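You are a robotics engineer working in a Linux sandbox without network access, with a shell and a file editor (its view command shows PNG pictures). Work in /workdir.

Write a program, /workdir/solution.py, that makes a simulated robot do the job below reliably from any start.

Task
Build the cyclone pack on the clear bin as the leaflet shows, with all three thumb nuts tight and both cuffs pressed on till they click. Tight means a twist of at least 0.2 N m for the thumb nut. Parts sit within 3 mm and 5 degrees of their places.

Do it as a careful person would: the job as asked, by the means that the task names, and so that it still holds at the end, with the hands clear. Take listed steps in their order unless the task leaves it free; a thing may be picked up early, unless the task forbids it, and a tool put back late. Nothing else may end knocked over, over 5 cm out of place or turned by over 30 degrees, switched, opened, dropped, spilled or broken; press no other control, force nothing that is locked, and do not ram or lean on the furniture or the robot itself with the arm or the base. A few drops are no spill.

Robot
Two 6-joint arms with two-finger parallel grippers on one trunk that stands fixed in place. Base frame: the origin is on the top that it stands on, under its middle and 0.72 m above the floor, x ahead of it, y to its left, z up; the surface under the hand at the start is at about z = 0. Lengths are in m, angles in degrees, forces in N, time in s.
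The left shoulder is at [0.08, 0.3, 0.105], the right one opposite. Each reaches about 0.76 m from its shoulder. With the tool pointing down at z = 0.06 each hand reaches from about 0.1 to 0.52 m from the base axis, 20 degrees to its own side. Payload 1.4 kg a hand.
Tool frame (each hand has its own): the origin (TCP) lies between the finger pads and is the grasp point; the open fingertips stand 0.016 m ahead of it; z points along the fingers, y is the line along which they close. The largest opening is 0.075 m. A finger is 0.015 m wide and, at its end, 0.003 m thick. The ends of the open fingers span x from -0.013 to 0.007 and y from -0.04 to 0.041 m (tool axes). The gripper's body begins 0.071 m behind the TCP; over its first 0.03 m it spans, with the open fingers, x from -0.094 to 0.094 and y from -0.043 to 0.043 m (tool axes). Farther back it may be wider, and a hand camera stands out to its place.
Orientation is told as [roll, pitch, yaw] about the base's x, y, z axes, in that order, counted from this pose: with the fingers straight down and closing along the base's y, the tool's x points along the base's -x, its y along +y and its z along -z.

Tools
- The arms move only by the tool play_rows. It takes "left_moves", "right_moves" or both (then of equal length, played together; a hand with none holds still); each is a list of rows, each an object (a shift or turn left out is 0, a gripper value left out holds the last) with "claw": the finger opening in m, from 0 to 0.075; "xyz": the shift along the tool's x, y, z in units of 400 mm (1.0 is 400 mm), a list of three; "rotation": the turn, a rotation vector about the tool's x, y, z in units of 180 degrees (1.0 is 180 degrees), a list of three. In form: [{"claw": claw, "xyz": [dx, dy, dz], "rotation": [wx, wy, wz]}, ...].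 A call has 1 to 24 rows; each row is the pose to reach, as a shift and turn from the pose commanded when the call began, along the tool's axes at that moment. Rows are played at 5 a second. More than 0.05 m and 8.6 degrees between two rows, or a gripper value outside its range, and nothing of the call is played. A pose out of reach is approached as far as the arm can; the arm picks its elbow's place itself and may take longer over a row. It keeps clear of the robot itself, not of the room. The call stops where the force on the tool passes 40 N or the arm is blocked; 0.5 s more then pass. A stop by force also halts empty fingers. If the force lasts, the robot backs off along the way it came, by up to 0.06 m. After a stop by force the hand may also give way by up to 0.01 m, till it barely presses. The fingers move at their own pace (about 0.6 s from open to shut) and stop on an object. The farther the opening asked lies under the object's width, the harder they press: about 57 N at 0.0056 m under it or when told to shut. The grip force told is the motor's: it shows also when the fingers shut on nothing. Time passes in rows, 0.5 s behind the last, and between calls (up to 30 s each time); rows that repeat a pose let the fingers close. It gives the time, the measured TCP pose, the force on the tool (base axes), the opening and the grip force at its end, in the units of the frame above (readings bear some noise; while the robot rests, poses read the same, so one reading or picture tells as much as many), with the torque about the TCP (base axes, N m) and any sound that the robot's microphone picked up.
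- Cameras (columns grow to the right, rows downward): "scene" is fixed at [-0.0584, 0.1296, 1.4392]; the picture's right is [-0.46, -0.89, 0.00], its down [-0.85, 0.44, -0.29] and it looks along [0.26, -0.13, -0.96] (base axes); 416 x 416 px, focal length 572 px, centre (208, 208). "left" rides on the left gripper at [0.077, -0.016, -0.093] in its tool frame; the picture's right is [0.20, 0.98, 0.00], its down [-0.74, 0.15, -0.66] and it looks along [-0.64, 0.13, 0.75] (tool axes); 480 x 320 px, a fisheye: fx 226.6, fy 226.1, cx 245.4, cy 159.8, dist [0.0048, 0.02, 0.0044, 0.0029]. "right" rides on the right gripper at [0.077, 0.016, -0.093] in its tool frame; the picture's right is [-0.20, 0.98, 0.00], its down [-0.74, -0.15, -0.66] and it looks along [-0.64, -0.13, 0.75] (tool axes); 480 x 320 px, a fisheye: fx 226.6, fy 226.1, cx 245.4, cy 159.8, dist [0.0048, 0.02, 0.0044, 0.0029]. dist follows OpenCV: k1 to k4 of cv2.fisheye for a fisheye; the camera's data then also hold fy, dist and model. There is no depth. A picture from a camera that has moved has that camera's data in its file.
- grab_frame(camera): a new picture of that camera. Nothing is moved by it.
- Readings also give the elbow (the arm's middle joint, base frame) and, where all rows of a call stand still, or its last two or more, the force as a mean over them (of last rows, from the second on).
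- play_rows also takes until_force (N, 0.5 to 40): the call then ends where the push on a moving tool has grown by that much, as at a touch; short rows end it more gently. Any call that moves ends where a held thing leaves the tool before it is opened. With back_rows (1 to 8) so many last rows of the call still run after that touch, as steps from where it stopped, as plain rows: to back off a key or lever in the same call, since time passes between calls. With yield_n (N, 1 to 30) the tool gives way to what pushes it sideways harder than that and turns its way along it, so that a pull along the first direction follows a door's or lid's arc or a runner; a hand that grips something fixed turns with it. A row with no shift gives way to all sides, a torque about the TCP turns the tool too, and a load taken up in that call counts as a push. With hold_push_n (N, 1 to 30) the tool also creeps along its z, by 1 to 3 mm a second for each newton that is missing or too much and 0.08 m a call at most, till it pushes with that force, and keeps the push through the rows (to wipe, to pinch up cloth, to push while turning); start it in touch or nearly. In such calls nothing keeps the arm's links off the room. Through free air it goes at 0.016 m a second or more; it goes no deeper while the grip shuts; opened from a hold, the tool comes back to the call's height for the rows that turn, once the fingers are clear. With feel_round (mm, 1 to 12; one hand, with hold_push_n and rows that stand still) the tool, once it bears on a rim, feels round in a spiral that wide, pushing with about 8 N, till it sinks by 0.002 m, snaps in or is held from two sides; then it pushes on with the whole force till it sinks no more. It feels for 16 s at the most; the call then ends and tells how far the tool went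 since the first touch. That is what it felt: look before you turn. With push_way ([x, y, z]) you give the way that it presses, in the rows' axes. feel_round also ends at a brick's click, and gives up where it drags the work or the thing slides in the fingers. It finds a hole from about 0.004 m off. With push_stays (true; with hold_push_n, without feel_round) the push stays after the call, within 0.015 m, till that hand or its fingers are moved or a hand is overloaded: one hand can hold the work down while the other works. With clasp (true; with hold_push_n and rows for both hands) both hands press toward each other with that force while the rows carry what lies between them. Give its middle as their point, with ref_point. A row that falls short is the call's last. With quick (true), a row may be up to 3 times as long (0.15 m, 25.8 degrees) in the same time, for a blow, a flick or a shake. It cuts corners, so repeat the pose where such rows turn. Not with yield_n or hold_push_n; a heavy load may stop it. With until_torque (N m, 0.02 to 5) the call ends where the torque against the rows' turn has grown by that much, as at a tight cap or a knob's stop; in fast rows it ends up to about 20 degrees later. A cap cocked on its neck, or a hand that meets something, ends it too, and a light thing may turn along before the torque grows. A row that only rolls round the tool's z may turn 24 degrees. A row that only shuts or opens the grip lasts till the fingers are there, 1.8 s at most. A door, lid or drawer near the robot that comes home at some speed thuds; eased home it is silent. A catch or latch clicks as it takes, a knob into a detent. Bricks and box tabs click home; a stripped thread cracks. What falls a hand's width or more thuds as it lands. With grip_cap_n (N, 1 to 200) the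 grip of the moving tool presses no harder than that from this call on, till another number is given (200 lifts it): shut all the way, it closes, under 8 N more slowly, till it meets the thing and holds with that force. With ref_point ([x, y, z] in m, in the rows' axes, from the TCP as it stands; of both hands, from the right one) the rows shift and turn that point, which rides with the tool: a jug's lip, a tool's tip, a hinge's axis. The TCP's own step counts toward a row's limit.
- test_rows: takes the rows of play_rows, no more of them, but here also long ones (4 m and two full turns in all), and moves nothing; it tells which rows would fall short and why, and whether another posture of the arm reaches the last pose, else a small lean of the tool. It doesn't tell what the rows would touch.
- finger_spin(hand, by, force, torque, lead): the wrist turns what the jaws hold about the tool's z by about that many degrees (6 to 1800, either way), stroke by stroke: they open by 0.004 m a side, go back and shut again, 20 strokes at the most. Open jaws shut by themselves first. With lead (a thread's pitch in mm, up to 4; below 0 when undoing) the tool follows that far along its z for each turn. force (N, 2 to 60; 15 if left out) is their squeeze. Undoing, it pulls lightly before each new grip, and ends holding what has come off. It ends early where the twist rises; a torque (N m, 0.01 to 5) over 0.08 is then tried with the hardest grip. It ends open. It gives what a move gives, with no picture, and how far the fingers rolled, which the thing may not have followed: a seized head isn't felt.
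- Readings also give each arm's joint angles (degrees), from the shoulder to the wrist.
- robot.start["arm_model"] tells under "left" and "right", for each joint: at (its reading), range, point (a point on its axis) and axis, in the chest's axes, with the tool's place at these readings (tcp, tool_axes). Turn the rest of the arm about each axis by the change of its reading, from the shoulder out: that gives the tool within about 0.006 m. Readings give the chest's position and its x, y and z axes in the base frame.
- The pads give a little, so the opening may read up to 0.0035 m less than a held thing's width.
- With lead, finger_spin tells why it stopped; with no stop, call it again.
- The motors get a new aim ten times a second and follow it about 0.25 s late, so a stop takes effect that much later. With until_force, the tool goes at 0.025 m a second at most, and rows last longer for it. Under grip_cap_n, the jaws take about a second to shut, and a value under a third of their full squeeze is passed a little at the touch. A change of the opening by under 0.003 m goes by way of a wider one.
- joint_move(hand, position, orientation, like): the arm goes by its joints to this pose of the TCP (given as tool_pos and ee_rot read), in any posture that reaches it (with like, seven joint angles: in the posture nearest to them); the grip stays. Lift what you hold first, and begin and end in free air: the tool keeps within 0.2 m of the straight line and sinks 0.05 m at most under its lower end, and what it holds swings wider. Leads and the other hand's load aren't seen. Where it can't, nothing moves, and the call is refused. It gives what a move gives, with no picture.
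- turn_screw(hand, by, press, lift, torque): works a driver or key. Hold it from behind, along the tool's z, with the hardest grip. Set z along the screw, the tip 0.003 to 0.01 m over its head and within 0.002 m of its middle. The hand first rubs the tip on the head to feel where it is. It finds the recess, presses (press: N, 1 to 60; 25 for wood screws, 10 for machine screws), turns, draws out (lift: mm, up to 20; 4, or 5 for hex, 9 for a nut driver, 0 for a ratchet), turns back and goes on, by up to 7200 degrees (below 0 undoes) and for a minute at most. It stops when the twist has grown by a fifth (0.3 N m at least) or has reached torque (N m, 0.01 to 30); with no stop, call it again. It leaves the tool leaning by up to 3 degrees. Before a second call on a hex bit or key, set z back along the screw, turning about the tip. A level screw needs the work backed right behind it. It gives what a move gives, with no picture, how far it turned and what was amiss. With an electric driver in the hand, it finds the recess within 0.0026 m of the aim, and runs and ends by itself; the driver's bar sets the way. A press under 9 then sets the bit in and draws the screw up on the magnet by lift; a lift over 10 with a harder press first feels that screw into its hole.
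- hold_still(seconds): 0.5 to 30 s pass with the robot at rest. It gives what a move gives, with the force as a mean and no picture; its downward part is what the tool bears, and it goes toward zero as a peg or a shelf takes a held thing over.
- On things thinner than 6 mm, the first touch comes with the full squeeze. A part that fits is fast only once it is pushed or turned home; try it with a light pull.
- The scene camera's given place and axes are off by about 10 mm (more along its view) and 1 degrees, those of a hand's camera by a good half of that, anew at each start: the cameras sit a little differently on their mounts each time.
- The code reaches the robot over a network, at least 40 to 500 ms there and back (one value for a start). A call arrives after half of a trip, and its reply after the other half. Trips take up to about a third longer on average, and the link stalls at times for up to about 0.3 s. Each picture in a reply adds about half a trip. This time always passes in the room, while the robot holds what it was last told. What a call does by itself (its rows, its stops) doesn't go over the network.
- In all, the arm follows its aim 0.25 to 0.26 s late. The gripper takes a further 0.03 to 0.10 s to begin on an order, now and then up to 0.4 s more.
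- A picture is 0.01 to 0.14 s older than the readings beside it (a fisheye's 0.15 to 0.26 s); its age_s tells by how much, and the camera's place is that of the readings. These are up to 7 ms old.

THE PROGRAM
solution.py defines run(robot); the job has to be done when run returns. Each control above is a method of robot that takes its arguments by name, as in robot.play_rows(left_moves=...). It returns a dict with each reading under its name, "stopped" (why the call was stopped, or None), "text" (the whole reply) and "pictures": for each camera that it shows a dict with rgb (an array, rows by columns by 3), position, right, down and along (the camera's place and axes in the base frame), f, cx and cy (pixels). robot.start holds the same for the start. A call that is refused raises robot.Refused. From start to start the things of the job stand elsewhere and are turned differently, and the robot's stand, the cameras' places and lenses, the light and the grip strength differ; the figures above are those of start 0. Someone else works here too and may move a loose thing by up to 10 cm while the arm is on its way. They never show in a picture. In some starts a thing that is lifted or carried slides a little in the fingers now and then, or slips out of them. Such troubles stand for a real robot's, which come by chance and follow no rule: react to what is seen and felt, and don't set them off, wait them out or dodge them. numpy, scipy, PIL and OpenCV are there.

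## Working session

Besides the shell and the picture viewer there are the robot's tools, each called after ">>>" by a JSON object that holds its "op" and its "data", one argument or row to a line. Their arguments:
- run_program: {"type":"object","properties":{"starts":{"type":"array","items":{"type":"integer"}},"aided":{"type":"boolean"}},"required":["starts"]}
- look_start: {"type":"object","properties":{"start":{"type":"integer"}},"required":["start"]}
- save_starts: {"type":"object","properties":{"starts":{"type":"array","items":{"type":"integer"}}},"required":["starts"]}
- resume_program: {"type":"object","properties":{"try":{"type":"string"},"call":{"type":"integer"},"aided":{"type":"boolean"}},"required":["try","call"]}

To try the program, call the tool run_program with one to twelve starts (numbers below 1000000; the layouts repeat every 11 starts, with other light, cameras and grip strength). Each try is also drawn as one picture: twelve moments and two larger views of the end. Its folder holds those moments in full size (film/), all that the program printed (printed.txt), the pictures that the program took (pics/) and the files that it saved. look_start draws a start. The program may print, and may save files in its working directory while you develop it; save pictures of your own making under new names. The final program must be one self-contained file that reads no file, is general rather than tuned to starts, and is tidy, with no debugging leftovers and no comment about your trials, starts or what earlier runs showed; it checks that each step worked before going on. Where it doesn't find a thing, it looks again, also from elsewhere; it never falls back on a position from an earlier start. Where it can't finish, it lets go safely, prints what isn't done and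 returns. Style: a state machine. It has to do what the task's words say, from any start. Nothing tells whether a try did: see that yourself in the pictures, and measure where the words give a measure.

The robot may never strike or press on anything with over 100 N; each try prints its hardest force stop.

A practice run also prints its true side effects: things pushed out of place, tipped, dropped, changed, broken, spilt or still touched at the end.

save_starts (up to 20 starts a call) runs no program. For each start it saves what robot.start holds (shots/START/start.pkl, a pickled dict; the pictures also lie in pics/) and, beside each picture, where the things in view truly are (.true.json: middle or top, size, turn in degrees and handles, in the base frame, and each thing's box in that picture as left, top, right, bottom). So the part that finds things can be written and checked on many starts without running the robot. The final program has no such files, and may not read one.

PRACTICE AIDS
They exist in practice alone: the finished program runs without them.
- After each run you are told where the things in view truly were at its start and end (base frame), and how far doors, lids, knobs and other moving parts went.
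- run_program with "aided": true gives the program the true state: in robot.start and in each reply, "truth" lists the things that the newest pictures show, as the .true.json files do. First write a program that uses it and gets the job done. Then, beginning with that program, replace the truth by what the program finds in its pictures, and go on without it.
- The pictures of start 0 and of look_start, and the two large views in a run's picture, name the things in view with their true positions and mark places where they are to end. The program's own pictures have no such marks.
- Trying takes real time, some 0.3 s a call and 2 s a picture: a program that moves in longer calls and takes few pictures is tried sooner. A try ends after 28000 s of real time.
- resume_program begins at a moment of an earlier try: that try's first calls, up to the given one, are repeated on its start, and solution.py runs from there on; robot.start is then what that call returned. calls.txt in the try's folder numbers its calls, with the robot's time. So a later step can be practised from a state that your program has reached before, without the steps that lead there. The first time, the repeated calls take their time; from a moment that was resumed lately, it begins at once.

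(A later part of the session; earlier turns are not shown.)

```bash
cd /workdir; cat src/d_parts.py
```

```text
# ---------------------------------------------------------------- the parts (mm)

def ring(count, radius, first=0.0):
    angles = np.radians(first + 360.0 * np.arange(count) / count)
    return [(radius * math.cos(a), radius * math.sin(a)) for a in angles]


EARS = ring(3, 70.1)
CONE_HOLES = ring(6, 38.1, 30.0)
INLET = (-81.2, 0.0)


def pipe(inner, outer, low, high):
    return [(inner, low), (outer, low), (outer, high), (inner, high, 1), (inner, low)]


def bores(holes, low, high):
    return [(x, y, [(r + 0.01, high), (r, high), (r, low), (r + 0.01, low)]) for x, y, r in holes]


def plate_shape(low, high, ear_high, hole, hub):
    holes = [(x, y, hole) for x, y in CONE_HOLES] if hole else []
    solids = [(0, 0, [(0, low), (56.2, low), (56.2, high)] + hub)]
    solids += [(x, y, pipe(3.3, 8.35, low, ear_high)) for x, y in EARS]
    return Shape(solids + bores(holes, low, high), holes)


def plate_bulk(high, ear_low, ear_high, *hub):
    return [(0, 0, 0, 56.2, 0, high), *[(x, y, 0, 8.4, ear_low, ear_high) for x, y in EARS],
            *[(0, 0, 0, r, 0, z) for r, z in hub]]


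def blocks(*rows):
    """Upright obstacles as rows (x, y, inner, outer, low, high, half length, half width, yaw).

    A row that ends after high is a ring; the others are boxes with outer added all round.
    """
    return np.array([(*row, 0, 0, 0)[:9] for row in rows], float).reshape(-1, 9)


def balls(points, radius=0.0):
    return np.c_[points, np.full(len(points), radius)]


class Kind:
    """A sort of part.

    bulk lists blocks that enclose it. It is gripped where it is width wide, with the fingertips
    at the height tips. In the pack its foot is at the height seat; on its way there it is
    lined up at the height entry, and it comes to rest proud by so much until it is pressed or
    turned home. It looks the same after a turn by period degrees (0: after any turn). colour
    is in percent of the table's. Lying on its side it leans by lying degrees.
    """

    def __init__(self, name, shape, bulk, colour=None, period=0, width=0, tips=0, seat=0, entry=0, proud=0, lying=90):
        self.name, self.shape, self.colour, self.period, self.lying = name, shape, colour, period, lying
        self.width, self.tips, self.seat, self.entry, self.proud = np.array([width, tips, seat, entry, proud]) * MM
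        self.bulk = blocks(*bulk) * MM
        self.height, self.radius = self.bulk[:, 5].max(), shape.radius
        points = []
        for x, y, _, outer, low, high in self.bulk[:, :6]:
            for radius in np.arange(outer, 0, -0.014):
                for z in np.linspace(low, high, 2 + int((high - low) / 0.02) * (radius == outer)):
                    points += [(x + u, y + v, z) for u, v in ring(max(4, int(radius / 0.002)), radius)]
        self.skin = np.array(points) if width else shape.rim_points

    def leaning(self, lean):
        """Its pose when it leans about its y axis and touches the table, with its middle over the origin."""
        R = turn([0, math.radians(lean), 0])
        return pose([-R[0, 2] * self.height / 2, 0, -(self.shape.rim_points @ R[2]).min()], R)

    def sway(self):
        """A lean from which it is sure to drop back on its foot."""
        foot = self.shape.rim_points[self.shape.rim_points[:, 2] < MM]
        return 0.4 * math.degrees(math.atan2(np.linalg.norm(foot, axis=1).max(), self.height / 2))


def turned(profile):
    return Shape([(0, 0, profile)])


TUBE = Kind("red dust tube",
            turned([(0, 0), (15.8, 0), (15.8, 22.8), (23.9, 22.8), (23.9, 26), (15.9, 26), (15.9, 78),
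                    (13, 78, 1), (13, 20), (0, 20)]),
            [(0, 0, 0, 16, 0, 78), (0, 0, 0, 24, 22, 26)],
            width=32, tips=57, seat=14, entry=27, lying=98.7, colour=(68, 25, 24))
INLET_CUFF = Kind("green inlet cuff",
                  turned([(11, 0), (16.2, 0), (16.2, 33), (14.5, 36), (11, 36, 1), (11, 0)]),
                  [(0, 0, 0, 16.3, 0, 36)], width=31, tips=13, seat=62, entry=71, proud=1, colour=(26, 55, 37))
SHROUD = Kind("mesh shroud",
              turned([(0, 0), (28.2, 0), (28.2, 52), (26, 52), (25.9, 49.4), (16.6, 49.4, 1),
                      (16.6, 20), (0, 20)]),
              [(0, 0, 0, 28.2, 0, 52)], width=56, tips=36, seat=40, entry=92, colour=(64, 67, 72))
CARRIER = Kind("black cone carrier", plate_shape(0, 5, 19, 10.6, [(7.55, 5), (7.55, 43), (0, 43)]),
               plate_bulk(5, 0, 19, (7.6, 43)),
               width=15, tips=20, seat=104, entry=145, period=120, colour=(18, 19, 22))
CONE = Kind("purple cone",
            turned([(0, 0), (4.2, 0), (11, 30), (12.45, 30), (12.45, 44), (9.9, 44, 1), (2, 3), (0, 3)]),
            [(0, 0, 0, 12.5, 30, 44), (0, 0, 0, 10.5, 15, 30), (0, 0, 0, 7.5, 0, 15)],
            width=25, tips=32, seat=79, entry=109, lying=74.6, colour=(37, 28, 65))
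GASKET = Kind("orange gasket",
              plate_shape(0, 4.2, 4.2, 6.35, [(12.2, 4.2), (12.2, 15.3), (8.5, 15.3, 1), (8.5, 1), (0, 1)]),
              plate_bulk(4.2, 0, 4.2, (12.2, 15.3)),
              width=24, tips=6.5, seat=123, entry=147, period=120, colour=(85, 43, 20))
PLATE = Kind("grey vortex plate",
             plate_shape(12, 16, 16, 3.3, [(16.2, 16), (16.2, 36), (13, 36, 1), (13, 17), (0, 17)]),
             plate_bulk(16, 12, 16, (16.3, 36)),
             width=32, tips=19, seat=115, entry=135, period=120, colour=(36, 40, 50))
FILTER = Kind("white pleated filter", turned(pipe(17.1, 22.2, 0, 32)),
              [(0, 0, 0, 22.4, 0, 32)], width=44, tips=12, seat=131, entry=151, colour=(46, 48, 52))
SLEEVE = Kind("blue foam sleeve", turned(pipe(23.1, 28.9, 0, 31)),
              [(0, 0, 0, 29, 0, 31)], width=57, tips=11, seat=131, entry=163, colour=(20, 42, 69))
LID = Kind("purple filter lid",
           plate_shape(0, 4.3, 4.3, 0, [(33.3, 4.3), (33.3, 33.7), (29.1, 38.6), (16.4, 38.6), (16.4, 50),
                                        (10.6, 50), (10.6, 60), (8.5, 60, 1), (8.5, 40), (0, 40)]),
           plate_bulk(4.3, 0, 4.3, (33.4, 38.6), (16.4, 50), (11, 60)),
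           width=66, tips=15, seat=131, entry=163, period=120, colour=(35, 24, 70))
NUT = Kind("thumb nut",
           turned([(0, 0), (7.3, 0), (7.3, 3.8), (12.2, 3.8), (12.2, 14.5), (5.6, 14.5), (5.1, 15.5, 1), (0, 15.5)]),
           [(0, 0, 0, 12.6, 0, 15)], width=25, tips=3.5, seat=135.3, entry=145, proud=5.5, colour=(22, 23, 24))
OUTLET_CUFF = Kind("yellow outlet cuff",
                   turned([(10.6, 0), (16, 0), (16, 14), (14.8, 14), (14.8, 28), (10.6, 28, 1), (10.6, 0)]),
                   [(0, 0, 0, 16.1, 0, 28)], width=31, tips=7, seat=181, entry=191, proud=1, colour=(85, 71, 25))

BIN = Kind("clear bin",
           Shape([(0, 0, [(53, 98.7), (57, 98.7), (57, 104), (53, 104), (53, 98.7)]),
                  (0, 0, [(0, 11.5), (11.4, 11.5), (11.4, 26.5, 1), (0, 26.5)]),
                  (0, 0, [(61.1, 5), (61.1, 22.1, 1), (56.1, 22.1), (56.1, 11.5, 1), (0, 11.5)]),
                  (*INLET, [(0, 33), (16.3, 33), (16.3, 62), (11.4, 62, 1), (11.4, 70.7), (0, 70.7)]),
                  *[(x, y, [(0, 92.5), (8.4, 92.5), (8.4, 104), (3, 104), (3, 144.5), (0, 144.5)])
                    for x, y in EARS]],
                 boxes=[((-75.3, -75.3, 0), (75.3, 75.3, 5))]),
           [(0, 0, 0, 0, 0, 6, 75.3, 75.3),
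            (0, 0, 53, 57, 0, 104), (0, 0, 53, 61, 0, 22), (0, 0, 0, 11.4, 0, 27),
            (*INLET, 0, 16.3, 33, 62), (*INLET, 0, 11.4, 62, 71), (-68, 0, 0, 15, 33, 62),
            *[(x, y, 0, 8.4, 92, 104) for x, y in EARS], *[(x, y, 0, 3, 104, 145) for x, y in EARS]],
           period=360)
RACK = Kind("wooden rack",
            Shape(bores([(x, y, 10.6) for x in (-23, 23) for y in (-44, 0, 44)], 30, 35),
                  boxes=[((-45, -66, 30), (45, 66, 35)), ((-45, -66, 0), (45, -60, 30)), ((-45, 60, 0), (45, 66, 30))]),
            [(0, 0, 0, 0, 29, 35, 45, 66), (0, -63, 0, 0, 0, 35, 45, 3), (0, 63, 0, 0, 0, 35, 45, 3)], period=180)

CENTRE = [(0.0, 0.0)]
LEAFLET_STEPS = [(TUBE, CENTRE), (INLET_CUFF, [INLET]), (SHROUD, CENTRE), (CARRIER, CENTRE), (CONE, CONE_HOLES),
                 (GASKET, CENTRE), (PLATE, CENTRE), (FILTER, CENTRE), (SLEEVE, CENTRE), (LID, CENTRE),
                 (NUT, EARS), (OUTLET_CUFF, CENTRE)]
COUNTS = {BIN: 1, RACK: 1, **{kind: len(places) for kind, places in LEAFLET_STEPS}}


class Thing:
    """A part in the room: its pose, whether it is in the pack, and how far it has been screwed on."""

    def __init__(self, kind, T):
        self.kind, self.T, self.fitted, self.turned = kind, T, False, 0

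    def upright(self):
        return lean_of(self.T) < 8

    def middle(self):
        return apply(self.T, UP * self.kind.height / 2)

    def bulk(self):
        """Blocks that enclose it."""
        if not self.upright():
            size = 4 * MM
            return blocks(*[(x, y, 0, size, z - size, z) for x, y, z in apply(self.T, self.kind.skin)])
        rows = self.kind.bulk.copy()
        rows[:, :2] = apply(self.T, np.c_[rows[:, :2], rows[:, 4:6].mean(1)])[:, :2]
        rows[:, 4:6] += self.T[2, 3]
        rows[:, 8] = math.radians(yaw_of(self.T))
        return rows


def distances(spheres, obstacles):
    """Gap between each sphere (x, y, z, r) and the nearest of the blocks."""
    low, high = spheres[:, :3].min(0) - 0.07, spheres[:, :3].max(0) + 0.07
    size = obstacles[:, [3, 6, 7]].sum(1, keepdims=True)
    near = (obstacles[:, :2] + size > low[:2]).all(1) & (obstacles[:, :2] - size < high[:2]).all(1)
    x, y, inner, outer, bottom, top, length, width, yaw = obstacles[near & (obstacles[:, 5] > low[2])].T
    x, y, z = spheres[:, :1] - x, spheres[:, 1:2] - y, spheres[:, 2:3]
    out = np.sqrt(x * x + y * y)
    for k in np.flatnonzero(length):
        c, s = math.cos(yaw[k]), math.sin(yaw[k])
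        out[:, k] = beyond(np.abs(c * x[:, k] + s * y[:, k]) - length[k], np.abs(c * y[:, k] - s * x[:, k]) - width[k])
    radial = np.maximum(np.where(inner > 0, inner - out, -1.0), out - outer)
    return beyond(radial, np.maximum(bottom - z, z - top)).min(1, initial=0.1) - spheres[:, 3]


def beyond(a, b):
    """Distance from a corner's material, given the distances from its two faces."""
    return np.sqrt(np.maximum(a, 0) ** 2 + np.maximum(b, 0) ** 2) + np.minimum(np.maximum(a, b), 0)


def clearance(spheres, obstacles):
    return distances(spheres, obstacles).min()
```

```bash
cd /workdir; cat src/d_search.py
```

```text
# ---------------------------------------------------------------- finding things

TABLE_LOW, TABLE_HIGH = np.array([-0.02, -0.42]), np.array([0.78, 0.42])


def table_colour(views):
    """The colour that the table has in these views of one camera."""
    points = np.array([(x, y, 0) for x in np.arange(0.05, 0.55, 0.02) for y in np.arange(-0.35, 0.35, 0.02)])
    colours = np.vstack([sample(view.rgb, view.project(points[view.shows(points)])) for view in views])
    light = colours.sum(1, dtype=float)
    low, high = np.percentile(light, [45, 75])
    return np.median(colours[(light >= low) & (light <= high)], axis=0)


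class Overhead:
    """Views laid on level planes and averaged, so that what lies in a plane comes out sharp."""

    CELL, BLOCK = 1.5 * MM, 8

    def __init__(self, views, kinds):
        self.views, self.rings = views, {}
        self.blocks = np.ceil((TABLE_HIGH - TABLE_LOW) / self.CELL / self.BLOCK).astype(int)
        self.images = [np.dstack([view.rgb, 255 * view.free_pixels()]) for view in views]
        keys = {self.key(r, z) for kind in kinds for _, _, r, z in kind.shape.circles}
        for height in {z for _, z in keys}:
            field = self.field(height)
            self.rings.update({(r, z): self.ring(r, field) for r, z in keys if z == height})

    @staticmethod
    def key(radius, z):
        return round(radius, 4), round(z / 0.002) * 0.002

    def picture(self, z):
        steps = [(np.arange(-1, count + 1) + 0.5) * self.BLOCK - 0.5 for count in self.blocks]
        grid = np.dstack([*np.meshgrid(*steps, indexing="ij"), np.zeros(self.blocks + 2)]) * self.CELL
        grid += [*TABLE_LOW, z]
        total = np.zeros((*((self.blocks + 2) * self.BLOCK), 4), np.float32)
        for view, image in zip(self.views, self.images):
            pixels = view.project(grid)
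            way = view.T[:3, 3] - grid
            distance = np.linalg.norm(way, axis=2)
            weight = np.clip(0.2 * way[..., 2] / distance ** 2 - 0.25, 0, 0.75) ** 2 * view.inside(pixels)
            weight[weight > 0] *= ~view.behind_other_arm(grid[weight > 0])
            if not weight.any():
                continue
            rows, columns = [slice(max(0, k.min() - 1), k.max() + 2) for k in np.nonzero(weight)]
            fine = cv2.resize(np.dstack([pixels, weight])[rows, columns].astype(np.float32), None,
                              fx=self.BLOCK, fy=self.BLOCK)
            layer = cv2.remap(image, fine[..., :2], None, cv2.INTER_LINEAR) / np.float32([*view.chain.white, 255])
            weight = layer[..., 3] * fine[..., 2]
            layer[..., 3] = 1
            total[rows.start * self.BLOCK:rows.stop * self.BLOCK,
                  columns.start * self.BLOCK:columns.stop * self.BLOCK] += layer * weight[..., None]
        total = total[self.BLOCK:-self.BLOCK, self.BLOCK:-self.BLOCK]
        return (total[..., :3] + 1e-4) / (total[..., 3:] + 1e-4)

    def field(self, z):
        """The direction of the plane's edges as cosine and sine of twice their angle, weak ones scaled down."""
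        picture = np.log(self.picture(z) + 0.15)
        a, b = cv2.Scharr(picture, -1, 0, 1) / 32, cv2.Scharr(picture, -1, 1, 0) / 32
        scale = (a * a + b * b).sum(2) + 0.03 ** 2
        return (a * a - b * b).sum(2) / scale, (2 * a * b).sum(2) / scale

    def ring(self, radius, field):
        """How well a circle about each cell lies on edges."""
        span = int(radius / self.CELL) + 2
        a, b = np.mgrid[-span:span + 1, -span:span + 1]
        near = np.maximum(0, 1 - np.abs(np.hypot(a, b) - radius / self.CELL))
        angle = 2 * np.arctan2(b, a)
        return sum(cv2.filter2D(part, -1, (wave(angle) * near / near.sum()).astype(np.float32),
                                borderType=cv2.BORDER_CONSTANT) for part, wave in zip(field, (np.cos, np.sin)))

    def peaks(self, score):
        """The cells and points of the table where score is highest."""
        cells = np.argwhere(score == cv2.dilate(score, np.ones((11, 11), np.uint8)))
        cells = cells[np.argsort(-score[tuple(cells.T)])[:40]]
        return [(tuple(cell), [*(TABLE_LOW + cell * self.CELL), 0]) for cell in cells]

    def patches(self, kind):
        """Spots where the table shows most of a part's colour."""
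        like = np.exp(-colour_miss(kind, self.picture(kind.width / 2)) ** 2).astype(np.float32)
        return [pose(point) for _, point in self.peaks(cv2.GaussianBlur(like, (0, 0), 0.35 * kind.width / self.CELL))]

    def guesses(self, kind):
        """The likeliest poses of a thing of this kind that stands on the table."""
        circles = kind.shape.circles
        weights = np.sqrt(circles[:, 2]) / np.sqrt(circles[:, 2]).sum()
        maps = [self.rings[self.key(r, z)] * np.float32(weight) for (_, _, r, z), weight in zip(circles, weights)]
        best, yaws = np.full(maps[0].shape, -1.0, np.float32), np.zeros(maps[0].shape)
        for yaw in range(0, kind.period, 2) if kind.period else [0]:
            shifts = np.round(-circles[:, :3] @ yaw_turn(yaw)[:2].T / self.CELL).astype(int)
            score = sum(np.roll(one, shift, (0, 1)) for one, shift in zip(maps, shifts))
            yaws[score > best] = yaw
            best = np.maximum(best, score)
        return [pose(point, yaw_turn(yaws[cell])) for cell, point in self.peaks(best)]


def colour_miss(kind, colours):
    """How far colours, in shares of the table's, are from a part's; up to 1 passes."""
    miss = np.log((colours + 0.05) / (np.array(kind.colour) / 100 + 0.05))
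    level = miss.mean(-1)
    return np.maximum(np.abs(level) / 0.7, np.linalg.norm(miss - level[..., None], axis=-1) / 0.38)


def has_colour(kind, T, views, bodies):
    """Whether the views show the part's colour where it would be."""
    if kind.colour is None:
        return True
    points = apply(T, [(x, y, kind.tips + 4 * MM) for x, y in ring(8, 0.4 * kind.width)])
    colours = np.vstack([sample(view.rgb, view.project(points[in_sight(view, points, bodies)])) / view.chain.white
                         for view in views])
    return not len(colours) or colour_miss(kind, np.median(colours, axis=0)) < 1


def in_sight(view, points, bodies):
    shown = view.shows(points)
    shown[shown] = ~hidden_by(bodies, points[shown], view.T[:3, 3])
    return shown


TRUNK = blocks((0, 0, 0, 0.05, 0, 0.6))
ARM_BASES = blocks(*[row for y in (-0.3, 0.3) for row in ((0.06, y, 0, 0.052, 0, 0.15),
                                                          (0.063, y, 0, 0, 0, 0.02, 0.042, 0.106))])
BEYOND_THE_TABLE = blocks((0.45, -0.62, 0, 0, 0, 0.1, 0.4, 0.2), (0.45, 0.64, 0, 0, 0, 0.06, 0.4, 0.2))


class Room:
    """What is known to be on the table."""

    def __init__(self):
        self.things, self.fixtures = [], np.vstack([TRUNK, ARM_BASES, BEYOND_THE_TABLE])
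        self.height_doubt = 2 * MM

    def of(self, kind):
        return [thing for thing in self.things if thing.kind is kind]

    def loose(self):
        return [thing for thing in self.things if thing.kind.width and not thing.fitted]

    def missing(self):
        return [kind for kind, count in COUNTS.items() if len(self.of(kind)) < count]

    def bodies(self, but=None):
        return [(thing.kind.shape, thing.T) for thing in self.things if thing is not but]

    def obstacles(self, but=None):
        return np.vstack([self.fixtures] + [thing.bulk() for thing in self.things if thing is not but])

    def space_for(self, kind, T, but=None):
        """The gap that would be left round a thing at T."""
        return clearance(balls(apply(T, kind.skin)), self.obstacles(but))

    def free_points(self):
        """Points just above the table where a thing could be."""
        points = np.array([(x, y, 0.012) for x in np.arange(0.01, 0.73, 0.015) for y in np.arange(-0.39, 0.39, 0.015)])
        return points[distances(balls(points), self.obstacles()) > 5 * MM]

    def add_fixtures(self, spots):
        """Takes each cluster of spots that belongs to no known thing for the top of something fixed."""
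        spots = spots[(spots[:, 2] > 0.012) & (spots[:, 2] < 0.4) & (spots[:, 0] > 0.2) & (np.abs(spots) < 0.9).all(1)]
        spots = spots[(np.linalg.norm(spots[:, None] - spots, axis=2) < 0.04).sum(1) > 3]
        spots = spots[distances(balls(spots), self.obstacles()) > 0.015]
        tops = {}
        for spot in spots[np.argsort(spots[:, 2])]:
            tops[tuple(np.round(spot[:2] / 0.02))] = (*spot[:2], 0, 0.03, 0, spot[2] + 0.02)
        self.fixtures = np.vstack([self.fixtures, blocks(*tops.values())])

    def fit(self, kind, T, views, but=None, spread=4 * MM, reach=4.0, most=8):
        """A thing's pose near T on the table, and how well the views bear it out (None if they cannot tell)."""
        middle, others = apply(T, UP * kind.height / 2), self.bodies(but)
        views = [view for view in views if view.sees(middle, 0.5) and in_sight(view, middle[None], others)[0]]
        views = sorted(views, key=lambda view: norm(view.T[:3, 3] - middle))[:most]
        turning = 0.15 if 8 < lean_of(T) < 172 else 0.05 * bool(kind.period)
        fit = fit_shapes([(kind.shape, T)], views, [spread, spread, self.height_doubt, 0, 0, turning], pose(middle),
                         others, reach)
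        if fit.count < 0.25 * len(kind.shape.edges(np.array([0.2, 0, 0.3]))[0]):
            return T, None
        return fit.T @ T, fit.quality * has_colour(kind, fit.T @ T, views, others)

    def doubtful(self, view, but):
        """The loose things that should show in the view and do not."""
        near = [thing for thing in self.loose() if thing is not but and view.sees(thing.T[:3, 3], 0.3)]
        qualities = [self.fit(thing.kind, thing.T, [view], thing, MM)[1] for thing in near]
        return [thing for thing, quality in zip(near, qualities) if quality is not None and quality < 0.12]

    def take_stock(self, views, fallen_too=False):
        """Forgets the loose things that are not in their places and searches for all that are missing."""
        for thing in self.loose():
            quality = self.fit(thing.kind, thing.T, views, thing, MM)[1]
            if quality is not None and quality < 0.22:
                self.things.remove(thing)
        kinds = sorted(self.missing(), key=lambda kind: -kind.radius)
        overhead = Overhead(views, kinds)
        standing = [overhead.guesses(kind) for kind in kinds]
        overhead.rings.clear()
        for kind, guesses in zip(kinds, standing):
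            wanted = COUNTS[kind] - len(self.of(kind))
            guesses = [T for T in guesses if self.space_for(kind, T) > -4 * MM][:wanted + 4]
            if fallen_too and not kind.period:
                guesses += self.fallen_guesses(kind, overhead.patches(kind), wanted + 2, views)
            self.adopt(kind, guesses, views)
        for view in views:
            view.gradient = None

    def fallen_guesses(self, kind, patches, count, views):
        """The likeliest poses of a part that lies on its side or its head in one of the patches."""
        gaps = distances(balls([T[:3, 3] + UP * kind.width / 2 for T in patches]), self.obstacles())
        rests = [pose(R=yaw_turn(yaw)) @ kind.leaning(kind.lying) for yaw in range(0, 360, 20)]
        guesses = []
        for patch in [T for T, space in zip(patches, gaps) if space > 0.25 * kind.width][:count]:
            fits = [(patch @ rest, 0.0) for rest in rests]
            for reach in (9, 6):
                fits = [self.fit(kind, T, views, None, reach * MM, reach, 4) for T, _ in fits]
            guesses += [T for T, _ in sorted(fits, key=lambda fit: -(fit[1] or 0))[:4]]
            guesses.append(self.fit(kind, patch @ kind.leaning(180), views, None, 6 * MM, 7)[0])
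        return guesses

    def adopt(self, kind, guesses, views):
        """Takes the guesses that the views bear out for things; in doubt a thing is not upside down."""
        fits = [self.fit(kind, T, views) for T in guesses]
        for T, quality in sorted(fits, key=lambda fit: 0.12 * (lean_of(fit[0]) > 172) - (fit[1] or 0)):
            if (quality or 0) > 0.3 and kind in self.missing() and self.space_for(kind, T) > -3 * MM:
                self.things.append(Thing(kind, T))
```

```bash
cd /workdir; sed -n 1,330p src/g_job.py
```

```text
# ---------------------------------------------------------------- the job

OPEN = 0.075
THREAD_PITCH = 1.0 * MM
TIGHT_TWIST = 0.45
MOST_SETBACKS = 16
CUFFS = (INLET_CUFF, OUTLET_CUFF)
FEELING_STEPS = [(0, 0), (0, 0), (1.4, 0), (-1.4, 0), (0, 1.3), (0, -1.3), (2.8, 0), (-2.8, 0)]


class Job:
    """The state machine. Each state is a method that returns the next state."""

    def __init__(self, robot):
        self.rig, self.room = Rig(robot), Room()
        self.arms = list(self.rig.arms.values())
        self.todo = [(kind, spot) for kind, spots in LEAFLET_STEPS for spot in spots]
        self.setbacks, self.searches = 0, 0
        self.views, self.clues, self.bad_poses, self.nuts_to_check, self.sample_view = [], [], [], [], {}
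        self.arm = self.thing = self.spot = self.transfer = self.seat = self.swing = None
        self.gripped = self.held = None

    def run(self):
        state, refusals = self.survey, 0
        while state and refusals <= 2 * MOST_SETBACKS:
            try:
                state = state()
            except self.rig.robot.Refused as refusal:
                refusals += 1
                for arm in self.arms:
                    arm.in_step = False
                state = self.setback(f"the robot refused a move ({refusal})", self.resume)
        if self.todo:
            print("Not done: " + ", ".join(kind.name for kind, _ in self.todo) + ".")
        else:
            print("The cyclone pack is built.")

    # ------------------------------------------------------------ helpers

    def setback(self, text, state):
        """Goes on with state, unless the present step has gone wrong too often."""
        print(f"Setback: {text}.")
        self.setbacks += 1
        if self.setbacks <= MOST_SETBACKS:
            return state
        return self.finish if self.held is None else self.put_back

    def resume(self):
        """Takes the work up again after a step that was broken off."""
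        if self.held is not None:
            return self.put_back
        if self.thing and self.thing.fitted and (self.thing.kind, self.spot) in self.todo:
            return self.verify
        return self.choose if self.sample_view else self.survey

    def obstacles(self, arm, but=None):
        return np.vstack([self.room.obstacles(but), arm.other().bulk(PARK)])

    def seat_of(self, kind, spot):
        return self.room.of(BIN)[0].T @ pose([spot[0] * MM, spot[1] * MM, kind.seat])

    def park(self, arm):
        return np.abs(arm.q - PARK).max() < 0.1 or self.go(arm, PARK)

    def go(self, arm, q, claw=None, then=()):
        """Takes the arm to the joint angles q, if the way is free and the robot could go on to then."""
        if q is not PARK and not self.park(arm.other()):
            return False
        carrying = arm is self.arm and self.held is not None
        body = hand_spheres(arm.hand, max(arm.opening, claw or 0))
        if carrying:
            body = np.vstack([body, balls(apply(self.held, self.thing.kind.skin))])
        obstacles = self.obstacles(arm, self.thing if carrying else None)
        route = plan_route(arm, arm.q, q, body, obstacles)
        if route is None or not arm.allows([*route, *then], claw):
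            halves = [plan_route(arm, a, b, body, obstacles) for a, b in ((arm.q, SURVEY[15]), (SURVEY[15], q))]
            route = halves[0] + halves[1] if all(halves) else None
            if route is None or not arm.allows([*route, *then], claw):
                return False
        return arm.travel(route, claw, 0.7 if carrying else 1.0)

    def pack_shift(self, view, bodies):
        """How the pack lies in this view against where it is expected."""
        pack = [(thing.kind.shape, thing.T) for thing in self.room.things
                if thing is not self.thing and (thing.fitted or thing.kind is BIN)]
        middle = shifted(self.room.of(BIN)[0].T, UP * 0.12)
        return fit_shapes(pack, [view], [MM, MM, 0.5 * MM, 0.002, 0.002, 0.003], middle, bodies).T

    def check_held(self):
        """Looks how the part sits in the fingers; returns the view."""
        view = self.arm.look()
        T, across = view.tool @ self.gripped, view.tool[:3, 1]
        ahead = np.cross(across, UP) / norm(across[:2])
        body, frame = [(self.thing.kind.shape, T)], pose(apply(view.tool, PAD), np.c_[ahead, across, np.cross(ahead, across)])
        fit = fit_shapes(body, [view], [0.7 * MM, 0.3 * MM, 0.7 * MM, 0.006, 0.03, 0.02], frame)
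        slid = max((fit_shapes(body, [view], [3 * MM, 0.3 * MM, 6 * MM, 0.01, 0.1, 0.1], frame, reach=6,
                               start=[0, 0, -z * MM, 0, 0, 0]) for z in (0, 3, 6, 10)), key=lambda fit: fit.quality)
        if slid.quality > max(1.6 * fit.quality, fit.quality + 0.17):
            self.held = self.gripped = inverse(view.tool) @ slid.T @ T
        else:
            self.held = inverse(view.tool) @ at_height(fit.T @ T, T[2, 3])
        return view

    def height(self):
        """How far the held part is above the pose where it is to go."""
        return (self.arm.pose() @ self.held)[2, 3] - self.seat[2, 3]

    def lose(self, thing, where):
        """Forgets a thing's pose, to search for it round where."""
        self.room.things.remove(thing)
        thing.fitted = False
        self.clues.append(where)
        self.views, self.searches = [], 0

    def clicked(self):
        news = [sound for sound in self.rig.sounds if "snap" in sound or "pop" in sound]
        return bool(news) and news[-1].rfind("snap") > news[-1].rfind("pop")

    # ------------------------------------------------------------ finding things

    def survey(self):
        """Looks over the table with both hands, calibrates the arms and finds the things."""
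        for arm in self.arms:
            self.views.append(arm.look())
            arm.travel([PARK], OPEN)
        for arm in self.arms:
            for q in SURVEY:
                arm.travel([q])
                self.views.append(arm.look())
            arm.travel([PARK])
        mounts = {}
        for arm in self.arms:
            own = [view for view in self.views if view.hand == arm.hand]
            mounts[arm.hand], self.sample_view[arm] = gauge_mount(own), own[-1]
        if None in mounts.values():
            return self.setback("the fingers do not show clearly", self.survey)
        adjustment = Adjustment(self.views, mounts)
        if not adjustment.match_features():
            return self.setback("the views do not fit together", self.survey)
        for arm in self.arms:
            arm.chain.white = table_colour([view for view in self.views if view.hand == arm.hand])
        for reach in (4, 3):
            if self.room.missing():
                self.room.take_stock(self.views)
            adjustment.match_things(self.room.things, reach)
        for thing in self.room.things:
            thing.T[2, 3] = 0
        self.room.height_doubt = 0.4 * MM
        self.room.add_fixtures(adjustment.sure_spots())
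        return self.search if self.room.missing() else self.choose

    def search(self):
        """Looks for what is missing: first round where it last was, then where the table has been seen least."""
        points, bodies = self.room.free_points(), self.room.bodies()
        need = np.prod([np.ones(len(points))] + [1 - 0.5 * sight_of(view, points, bodies) for view in self.views], 0)
        arms = self.arms
        if self.clues and self.searches < 2:
            away = np.min([np.linalg.norm(points[:, :2] - clue[:2], axis=1) for clue in self.clues], 0)
            need *= away < (0.13, 0.25)[self.searches]
            arms = [arm for arm in arms if any(clue[1] * SIDE[arm.hand] >= 0 for clue in self.clues)]
        self.searches += 1
        fresh = []
        for arm in arms:
            for q in plan_looks(arm, self.sample_view[arm], points, need, self.room, 6, self.searches):
                if self.go(arm, q, OPEN):
                    fresh.append(arm.look())
        self.views += fresh
        before = self.room.loose()
        self.room.take_stock(fresh, fallen_too=True)
        self.clues += [thing.T[:3, 3] for thing in before if thing not in self.room.things]
        if self.room.missing() and self.searches < 4:
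            return self.search
        self.clues = []
        return self.choose

    # ------------------------------------------------------------ moving a part

    def choose(self):
        """Picks the part, the hand and the grip for the leaflet's next step."""
        if self.nuts_to_check:
            self.thing, self.spot = self.nuts_to_check.pop(), None
            return self.reach_nut
        if not self.todo:
            return self.finish
        kind = self.todo[0][0]
        things = [thing for thing in self.room.loose() if thing.kind is kind]
        if not things or not self.room.of(BIN):
            self.views, self.searches = [], 2
            self.setbacks += 4
            return self.setback(f"the {BIN.name if things else kind.name} is not to be seen", self.search)
        spots = [spot for each, spot in self.todo if each is kind]
        places = [self.places_for(things[0], self.seat_of(kind, spot), rise_for(kind)) for spot in spots]
        picks = [self.picks_for(thing) for thing in things]
        ways = [[pair_up(thing, pick, place) for place in places] for thing, pick in zip(things, picks)]
        costs = np.array([[found[0].cost if found else 20.0 for found in row] for row in ways])
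        pairs = sorted(zip(*linear_sum_assignment(costs)), key=lambda pair: costs[pair] + 10 * (costs[pair] > 3.5)
                       - 2 * (ways[pair[0]][pair[1]][0].place.cost if costs[pair] < 3.5 else 0))
        for i, j in pairs:
            self.spot = None
            relays = self.relays(things[i], picks[i], places[j]) if costs[i, j] > 3.5 else []
            if relays and relays[0].cost + 1 < costs[i, j] and self.approach(relays):
                return self.pick
            self.spot = spots[j]
            if self.approach(ways[i][j]):
                return self.pick
        self.spot = None
        for i, j in pairs:
            if self.approach(self.relays(things[i], picks[i], places[j])) or self.approach(self.clearings(things[i])):
                return self.pick
        for thing in things:
            self.lose(thing, thing.T[:3, 3])
        self.setbacks += 4
        return self.setback(f"there is no way to bring the {kind.name} to its place", self.search)

    def picks_for(self, thing):
        return {arm: plan_picks(arm, thing, self.obstacles(arm, thing)) for arm in self.arms}

    def places_for(self, thing, goal, rise, picks=None):
        """The ways to set a thing down at goal, with any upright grip or with the tilts of these picks."""
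        tilts = {arm: {tilt for tilt, _ in picks[arm]} if picks else TILTS for arm in self.arms}
        return {arm: plan_places(arm, thing.kind, goal, rise, self.obstacles(arm, thing), tilts[arm])
                for arm in self.arms}

    def free_spots(self, thing, but=None):
        """Poses of free spots of the table, the roomiest and nearest to the thing first."""
        spots = [pose([x, y, 0]) for x in np.arange(0.16, 0.52, 0.04) for y in np.arange(-0.32, 0.33, 0.04)]
        spaces = [min(0.045, self.room.space_for(thing.kind, spot, but)) for spot in spots]
        ranks = [norm(spot[:3, 3] - thing.T[:3, 3]) - 10 * space for spot, space in zip(spots, spaces)]
        return [spots[k] for k in np.argsort(ranks) if spaces[k] > 0.012]

    def relays(self, thing, picks, places=None):
        """Transfers to free spots of the table; their cost includes that of going on from there to the places."""
        if not any(picks.values()):
            return []
        if not thing.upright():
            return self.standings(thing, picks) or self.layings(thing, picks)
        found = []
        for count, goal in enumerate(self.free_spots(thing)[:40]):
            if len(found) >= 6 and count >= 8:
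                break
            transfers = pair_up(thing, picks, self.places_for(thing, goal, 0.03, picks))[:2]
            if transfers:
                there = Thing(thing.kind, goal)
                again = {arm: plan_picks(arm, there, self.obstacles(arm, thing)) for arm in self.arms}
                found += with_onward(transfers, pair_up(there, again, places or again))
        return sorted(found, key=lambda transfer: transfer.cost)

    def standings(self, thing, picks, enough=8):
        """Transfers that stand a fallen part up on a free spot."""
        kind, found = thing.kind, []
        picks = {arm: {key: pick for key, pick in picks[arm].items() if abs(key[0]) < 60 + kind.sway()} for arm in picks}
        rests = [np.eye(4)] + [pose(R=yaw_turn(yaw)) @ kind.leaning(kind.sway()) for yaw in range(0, 360, 20)]
        for spot in self.free_spots(thing)[::2] if any(picks.values()) else []:
            transfers = [transfer for rest in rests
                         for transfer in pair_up(thing, picks, self.places_for(thing, spot @ rest, 0.03, picks))]
            found += sorted(transfers, key=lambda transfer: transfer.cost)[:2]
            if len(found) >= enough:
                break
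        return sorted(found, key=lambda transfer: transfer.cost)

    def layings(self, thing, picks):
        """Transfers that lay a fallen part down in such a way that it can then be stood up."""
        kind, found = thing.kind, []
        steep = kind.leaning(max(kind.lying, min(lean_of(thing.T), 107)))
        for spot in self.free_spots(thing)[::3]:
            for yaw in range(0, 360, 30):
                there = Thing(kind, spot @ pose(R=yaw_turn(yaw)) @ kind.leaning(kind.lying))
                if self.room.space_for(kind, there.T) > 0.015:
                    places = self.places_for(thing, spot @ pose(R=yaw_turn(yaw)) @ steep, 0.03, picks)
                    transfers = pair_up(thing, picks, places)[:1]
                    if transfers:
                        again = {arm: plan_picks(arm, there, self.obstacles(arm, thing)) for arm in self.arms}
                        found += with_onward(transfers, self.standings(there, again, 1))
            if len(found) >= 5:
                break
        return sorted(found, key=lambda transfer: transfer.cost)

    def clearings(self, thing):
        """Transfers that take one of a thing's near neighbours out of the way."""
        gaps = {other: clearance(balls(apply(thing.T, thing.kind.skin)), other.bulk())
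                for other in self.room.loose() if other is not thing}
        for other in sorted(gaps, key=gaps.get):
            found = self.relays(other, self.picks_for(other)) if gaps[other] < 0.05 else []
            if found:
                return found
        return []

    def approach(self, transfers):
        """Brings a hand over the part for the first of the transfers that it can get to."""
        def went_wrong(transfer):
            return sum(norm(gap(T, reach.T) * [1, 1, 1, 0.06, 0.06, 0.06]) < 0.02
                       for T in self.bad_poses for reach in (transfer.pick, transfer.place))

        for self.transfer in sorted(transfers, key=went_wrong)[:12]:
            self.arm, self.thing, pick = self.transfer.arm, self.transfer.thing, self.transfer.pick
            deeper = self.arm.chain.solve(shifted(pick.T, -5 * MM * UP), 0.0)
            if self.go(self.arm, pick.path[0], pick.opening, [pick.path[1] if deeper is None else deeper]):
                return True
        return False

    def pick(self):
        """Checks that the part and its neighbours are still in their places, grips it and lifts it."""
        arm, thing, pick = self.arm, self.thing, self.transfer.pick
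        view = arm.look()
        T, quality = self.room.fit(thing.kind, thing.T, [view], thing, 3 * MM, 6)
        gone = self.room.doubtful(view, thing) if self.setbacks < 3 else []
        if quality is not None and quality < 0.25:
            gone.append(thing)
        if gone:
            for each in gone:
                self.lose(each, each.T[:3, 3])
            return self.setback(f"the {gone[-1].kind.name} is not where it was", self.search)
        thing.T, moved = T, norm(T[:3, 3] - thing.T[:3, 3])
        if moved > 3 * MM:
            return self.setback(f"the {thing.kind.name} has shifted", self.choose)
        goal = thing.T @ self.transfer.grasp
        arm.glide(shifted(goal, UP * 8 * MM), 0.008)
        if not arm.stopped:
            arm.glide(goal, 0.002)
        if not arm.stopped and (arm.settle(goal, (0.9 * MM, 1.4 * MM, 0.02), 3)
                                or arm.settle(goal, (2 * MM, 2.5 * MM, 0.03), 6)):
            arm.grip(0.0)
        if not arm.holds(thing.kind):
            arm.grip(pick.opening)
            arm.rise_to(shifted(goal, UP * pick.rise))
            self.bad_poses.append(pick.T)
            self.lose(thing, thing.T[:3, 3])
            return self.setback(f"the fingers did not get hold of the {thing.kind.name}", self.search)
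```

```bash
cd /workdir; sed -n 330,620p src/g_job.py
```

```text
            return self.setback(f"the fingers did not get hold of the {thing.kind.name}", self.search)
        self.gripped = inverse(arm.pose()) @ thing.T
        self.gripped[1, 3] -= apply(self.gripped, UP * (thing.kind.tips + 8 * MM))[1]
        self.held = self.gripped
        if pick.aside.any():
            arm.glide(shifted(goal, pick.aside + UP * 4 * MM), 0.003)
            arm.settle(shifted(goal, pick.aside + UP * 4 * MM), (1.2 * MM, 3 * MM, 0.05), 2)
        if arm.holds(thing.kind):
            arm.glide(shifted(goal, pick.aside + UP * (pick.rise + 3 * MM)), 0.006)
        return self.carry

    def carry(self):
        """Takes the part to just above its place."""
        if self.arm.holds(self.thing.kind):
            self.check_held()
            if self.bring_to(self.transfer):
                return self.insert if self.spot else self.set_down
        if not self.arm.holds(self.thing.kind):
            return self.dropped
        return self.setback(f"the way is barred for the {self.thing.kind.name}", self.put_back)

    def bring_to(self, transfer):
        """Moves the held part over the transfer's goal; returns whether it got there."""
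        arm, place = self.arm, transfer.place
        self.transfer, self.seat = transfer, transfer.goal
        tops = [arm.chain.solve(shifted(transfer.goal, UP * place.rise) @ inverse(self.held), 1.0), place.path[0]]
        return any(top is not None and arm.holds(self.thing.kind) and self.go(arm, top) for top in tops)

    def put_back(self):
        """Takes a part that cannot be fitted with this grip to a free spot of the table."""
        arm, thing, old = self.arm, self.thing, self.transfer
        self.bad_poses.append(old.place.T)
        self.spot = None
        if norm((arm.pose() @ self.held)[:2, 3] - old.goal[:2, 3]) < 0.01:
            arm.rise_to(shifted(old.goal, UP * old.place.rise) @ inverse(self.held))
        picks = {arm: {(old.tilt, old.bearing): old.pick}, arm.other(): {}}
        rests = [np.eye(4)] if thing.upright() else [
            pose(R=yaw_turn(yaw)) @ thing.kind.leaning(lean_of(thing.T)) for yaw in range(0, 360, 30)]
        for spot, rest in itertools.product(self.free_spots(thing, thing)[:30], rests):
            for transfer in pair_up(thing, picks, self.places_for(thing, spot @ rest, 0.03, picks)):
                if self.bring_to(transfer):
                    return self.set_down
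            if not arm.holds(thing.kind):
                return self.dropped
        arm.shift(-UP * (arm.pose() @ self.held)[2, 3], 0.005, until_force=10)
        arm.grip(old.pick.opening)
        return self.dropped

    def dropped(self):
        """The part has left the fingers, perhaps into its place."""
        arm, thing = self.arm, self.thing
        where, self.held = (arm.pose() @ self.held)[:3, 3], None
        text = f"the {thing.kind.name} slipped out of the fingers"
        if self.spot and norm(where[:2] - self.transfer.goal[:2, 3]) < 0.012:
            arm.rise_to(shifted(self.transfer.place.T, UP * self.transfer.place.rise))
            thing.T, thing.fitted = self.transfer.goal, True
            return self.setback(text, self.verify)
        arm.rise_to(shifted(arm.pose(), UP * 0.03))
        self.lose(thing, where)
        return self.setback(text, self.search)

    def set_down(self):
        """Sets the part on the table, to be gripped anew."""
        arm, thing = self.arm, self.thing
        above = shifted(self.seat, UP * 6 * MM)
        arm.glide(above @ inverse(self.held), 0.006)
        if arm.holds(thing.kind):
            self.check_held()
            arm.settle(above @ inverse(self.held), (2 * MM, 2.5 * MM, 0.01))
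            self.lower(self.seat)
        if not arm.holds(thing.kind):
            return self.dropped
        had_fallen = not thing.upright()
        thing.T = shifted(self.seat, ((arm.pose() @ self.held)[:3, 3] - self.seat[:3, 3]) * [1, 1, 0])
        arm.grip(self.transfer.place.opening)
        self.held = None
        arm.rise_to(shifted(arm.pose(), UP * max(0.03, self.transfer.pick.rise)))
        if had_fallen:
            self.lose(thing, thing.T[:3, 3])
        return self.setback(f"the {thing.kind.name} needs a new grip", self.search if had_fallen else self.choose)

    def insert(self):
        """Lines the part up over its guides and lowers it; where it sticks, tries again a little aside."""
        arm, kind = self.arm, self.thing.kind
        hover = kind.entry - kind.seat + 5 * MM
        across = arm.pose()[:3, 1] * [1, 1, 0]
        self.rig.sounds.clear()
        for attempt, (ahead, aside) in enumerate(FEELING_STEPS):
            if self.height() > hover + 15 * MM:
                self.check_held()
            if not hover - 3 * MM < self.height() < hover + 8 * MM:
                arm.glide(shifted(self.seat, UP * hover) @ inverse(self.held), 0.006)
            if not arm.holds(kind):
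                return self.dropped
            view = self.check_held()
            seen = self.pack_shift(view, [(kind.shape, view.tool @ self.held)]) @ self.transfer.goal
            self.seat = at_height(seen, self.transfer.goal[2, 3])
            aim = shifted(self.seat, (ahead * np.cross(across, UP) + aside * across) * MM)
            arm.settle(shifted(aim, UP * hover) @ inverse(self.held), (0.5 * MM, 2.5 * MM, 0.007), 5)
            lowest = self.lower(aim)
            seated = kind.proud + (1.3 + 0.3 * min(attempt, 2) if kind is NUT else 3) * MM
            if arm.holds(kind) and seated < lowest < kind.entry - kind.seat - 3 * MM:
                arm.press(10)
                lowest = self.height() + MM
                arm.press(0)
            if not arm.holds(kind):
                return self.dropped
            if lowest < seated:
                return self.click if kind in CUFFS else self.release
            print(f"The {kind.name} sticks {lowest / MM:.0f} mm above its seat.")
            hover = min(hover + 2 * MM, self.height() + 7 * MM)
        self.setbacks += 2
        return self.setback(f"the {kind.name} does not go in", self.put_back)

    def lower(self, aim):
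        """Lowers the held part towards the pose aim until it rests, and leaves it unloaded; returns its height."""
        arm, stalls = self.arm, 0
        while stalls < 2 and arm.holds(self.thing.kind) and self.height() > -6 * MM:
            before = self.height()
            step = 0.5 * gap(arm.pose(), aim @ inverse(self.held)) * (not stalls)
            step[2] = -4 * MM if stalls else -np.clip(before + 3 * MM, 5 * MM, 7 * MM)
            arm.play(arm.line(step, 0.003))
            stalls = stalls + 1 if before - self.height() < -0.3 * step[2] else 0
        lowest = self.height()
        arm.glide(shifted(arm.pose(), -UP * MM), 0.005)
        return lowest

    def click(self):
        """Presses a cuff on until it is heard to snap."""
        for force in (6, 12, 18, 25, 32):
            if not self.clicked() and self.arm.holds(self.thing.kind):
                self.arm.press(force)
        self.arm.press(0)
        if self.clicked():
            return self.release
        if not self.arm.holds(self.thing.kind):
            return self.dropped
        return self.setback(f"the {self.thing.kind.name} does not click",
                            self.put_back if self.setbacks % 3 == 2 else self.insert)

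    def release(self):
        """Lets go of the seated part."""
        self.arm.grip(self.transfer.place.opening)
        self.held = None
        self.thing.T, self.thing.fitted = self.transfer.goal, True
        self.arm.rise_to(shifted(self.arm.pose(), UP * self.transfer.place.rise))
        return self.verify

    def sighting(self, view):
        """The pose in which a view shows the part that was fitted last, and how surely (None: it cannot tell)."""
        kind, others = self.thing.kind, self.room.bodies(self.thing)
        shift = self.pack_shift(view, [(kind.shape, self.thing.T)])
        T = shift @ self.thing.T
        fit = max((fit_shapes([(kind.shape, T)], [view], [MM, MM, 3 * MM, 0.03, 0.03, 0.02], T, others,
                              start=[0, 0, z, 0, 0, 0]) for z in {0, kind.proud}), key=lambda fit: fit.quality)
        sureness = fit.quality + 0.1 * has_colour(kind, fit.T @ T, [view], others)
        return inverse(shift) @ fit.T @ T, sureness if fit.count > 18 else None

    def verify(self):
        """Checks that the part has stayed in its place, from more sides if one view leaves a doubt."""
        arm, thing, kind = self.arm, self.thing, self.thing.kind

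        def is_low(T):
            return T[2, 3] - kind.seat - kind.proud < 3 * MM and lean_of(T) < 4.5

        T, sureness = self.sighting(arm.look())
        if (sureness or 0) < 0.42 or not is_low(T):
            top = apply(thing.T, [UP * kind.height])
            looks = plan_looks(arm, self.sample_view[arm], top, np.ones(1), self.room, 3, self.setbacks, thing)
            found = [self.sighting(arm.look()) for q in looks if self.go(arm, q, OPEN)]
            found = sorted([pair for pair in found if pair[1] is not None], key=lambda pair: pair[1])
            T, sureness = found[len(found) // 2] if found else (T, sureness)
        if sureness is not None and sureness < 0.37:
            self.lose(thing, thing.T[:3, 3])
            return self.setback(f"the {kind.name} is not in its place", self.search)
        if not is_low(T) or (kind in CUFFS and not self.clicked()):
            thing.T, thing.fitted = pose(T[:3, 3], thing.T[:3, :3]), False
            return self.setback(f"the {kind.name} does not sit right", self.choose)
        return self.reach_nut if kind is NUT else self.tick_off

    def tick_off(self):
        """Ends a step; when the last nut is tight, the others are to be tried once more."""
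        print(f"Done: {self.thing.kind.name}.")
        self.todo.remove((self.thing.kind, self.spot))
        self.setbacks, self.bad_poses = 0, []
        if self.thing.kind is NUT and self.todo[0][0] is not NUT:
            self.nuts_to_check = [nut for nut in self.room.of(NUT) if nut is not self.thing]
        return self.choose

    # ------------------------------------------------------------ the thumb nuts

    def nut_pose(self, heading):
        """The tool's pose for a grip on the nut that is being turned."""
        return pose(self.seat[:3, 3] + UP * MM) @ grasp_pose(NUT, heading, self.swing.tilt)

    def sweep(self, start, end, row, drop=0.0, **options):
        """Turns the hand about the nut's axis."""
        chain = self.arm.chain
        path = [chain.solve(shifted(self.nut_pose(heading), -UP * drop), -1.0)
                for heading in np.linspace(start, end, 2 + int(abs(end - start) / row))[1:]]
        commands = [chain.forward(q) for q in path if q is not None]
        self.arm.play(commands + commands[-1:], **options)

    def grip_nut(self):
        """Brings the hand down round the nut, at the start of its swing, and shuts it."""
        goal = self.nut_pose(self.swing.start)
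        self.arm.get_in_step()
        if norm(gap(self.arm.pose(), goal)[:3]) > 6 * MM:
            self.arm.glide(goal, 0.004)
        self.arm.settle(goal, (1.5 * MM, 1.5 * MM, 0.05), 3)
        self.arm.grip(0.0)
        return self.arm.holds(NUT)

    def leave_nut(self):
        self.arm.grip(self.swing.reach.opening)
        self.arm.shift(UP * self.swing.reach.rise, 0.008)

    def reach_nut(self):
        """Brings the hand that has the widest swing over the nut."""
        centre = self.thing.T[:3, 3]
        swings = [swing for arm in self.arms for swing in plan_swings(arm, centre, self.obstacles(arm, self.thing))]
        for self.swing in sorted(swings, key=lambda swing: -swing.worth):
            self.arm, reach = self.swing.arm, self.swing.reach
            if self.go(self.arm, reach.path[0], reach.opening, reach.path[1:]):
                return self.screw if self.spot else self.tighten
        self.setbacks += 4
        return self.setback("no hand can get to the nut", self.verify)

    def screw(self):
        """Runs the nut down its stud, stroke by stroke, until the twist rises."""
        arm, nut, start, end = self.arm, self.thing, self.swing.start, self.swing.end
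        foot = self.pack_shift(arm.look(), [(NUT.shape, nut.T)]) @ nut.T
        for _ in range(0, 10 * 360, start - end):
            self.seat = shifted(foot, UP * max(0.0, NUT.proud - THREAD_PITCH * nut.turned / 360))
            if not self.grip_nut():
                self.leave_nut()
                return self.setback("the fingers did not get hold of the nut on its stud", self.verify)
            fresh = nut.turned < 250
            self.sweep(start, end, 4 if fresh else 7.5, (5 if fresh else 1) * MM, until_torque=0.35)
            if arm.stopped:
                self.leave_nut()
                return self.tighten
            nut.turned += start - end
            arm.grip(self.swing.reach.opening)
            self.sweep(end, start, 7.5)
        self.leave_nut()
        nut.turned = 0
        self.setbacks += 3
        return self.setback("the nut turns without getting tight", self.verify)

    def tighten(self):
        """Turns the nut on in small steps until its twist is well above what counts as tight."""
        arm, nut, start = self.arm, self.thing, self.swing.start
        if not self.go(arm, self.swing.reach.path[0]):
            return self.setback("the hand cannot get back to the nut", self.reach_nut)
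        view = arm.look()
        self.seat = self.pack_shift(view, [(NUT.shape, nut.T)]) @ nut.T
        T, sureness = self.sighting(view)
        if (sureness or 0) > 0.42 and T[2, 3] > NUT.seat + 3 * MM and nut.turned < 4 * 360:
            return self.setback("the hand was stopped before the nut is down", self.screw)
        twist = 0.0
        if self.grip_nut():
            for heading in np.arange(start, start - 36, -3):
                self.sweep(heading, heading - 3, 2)
                twist = max(twist, arm.moment[2])
                if twist > TIGHT_TWIST:
                    break
        self.leave_nut()
        if twist < 0.75 * TIGHT_TWIST:
            return self.setback("the nut is not tight yet", self.screw)
        print(f"The nut took a twist of {twist:.2f} N m.")
        return self.tick_off if self.spot else self.choose

    # ------------------------------------------------------------ the end

    def finish(self):
        """Takes the hands away."""
        for arm in self.arms:
            self.park(arm)


def run(robot):
    Job(robot).run()
```

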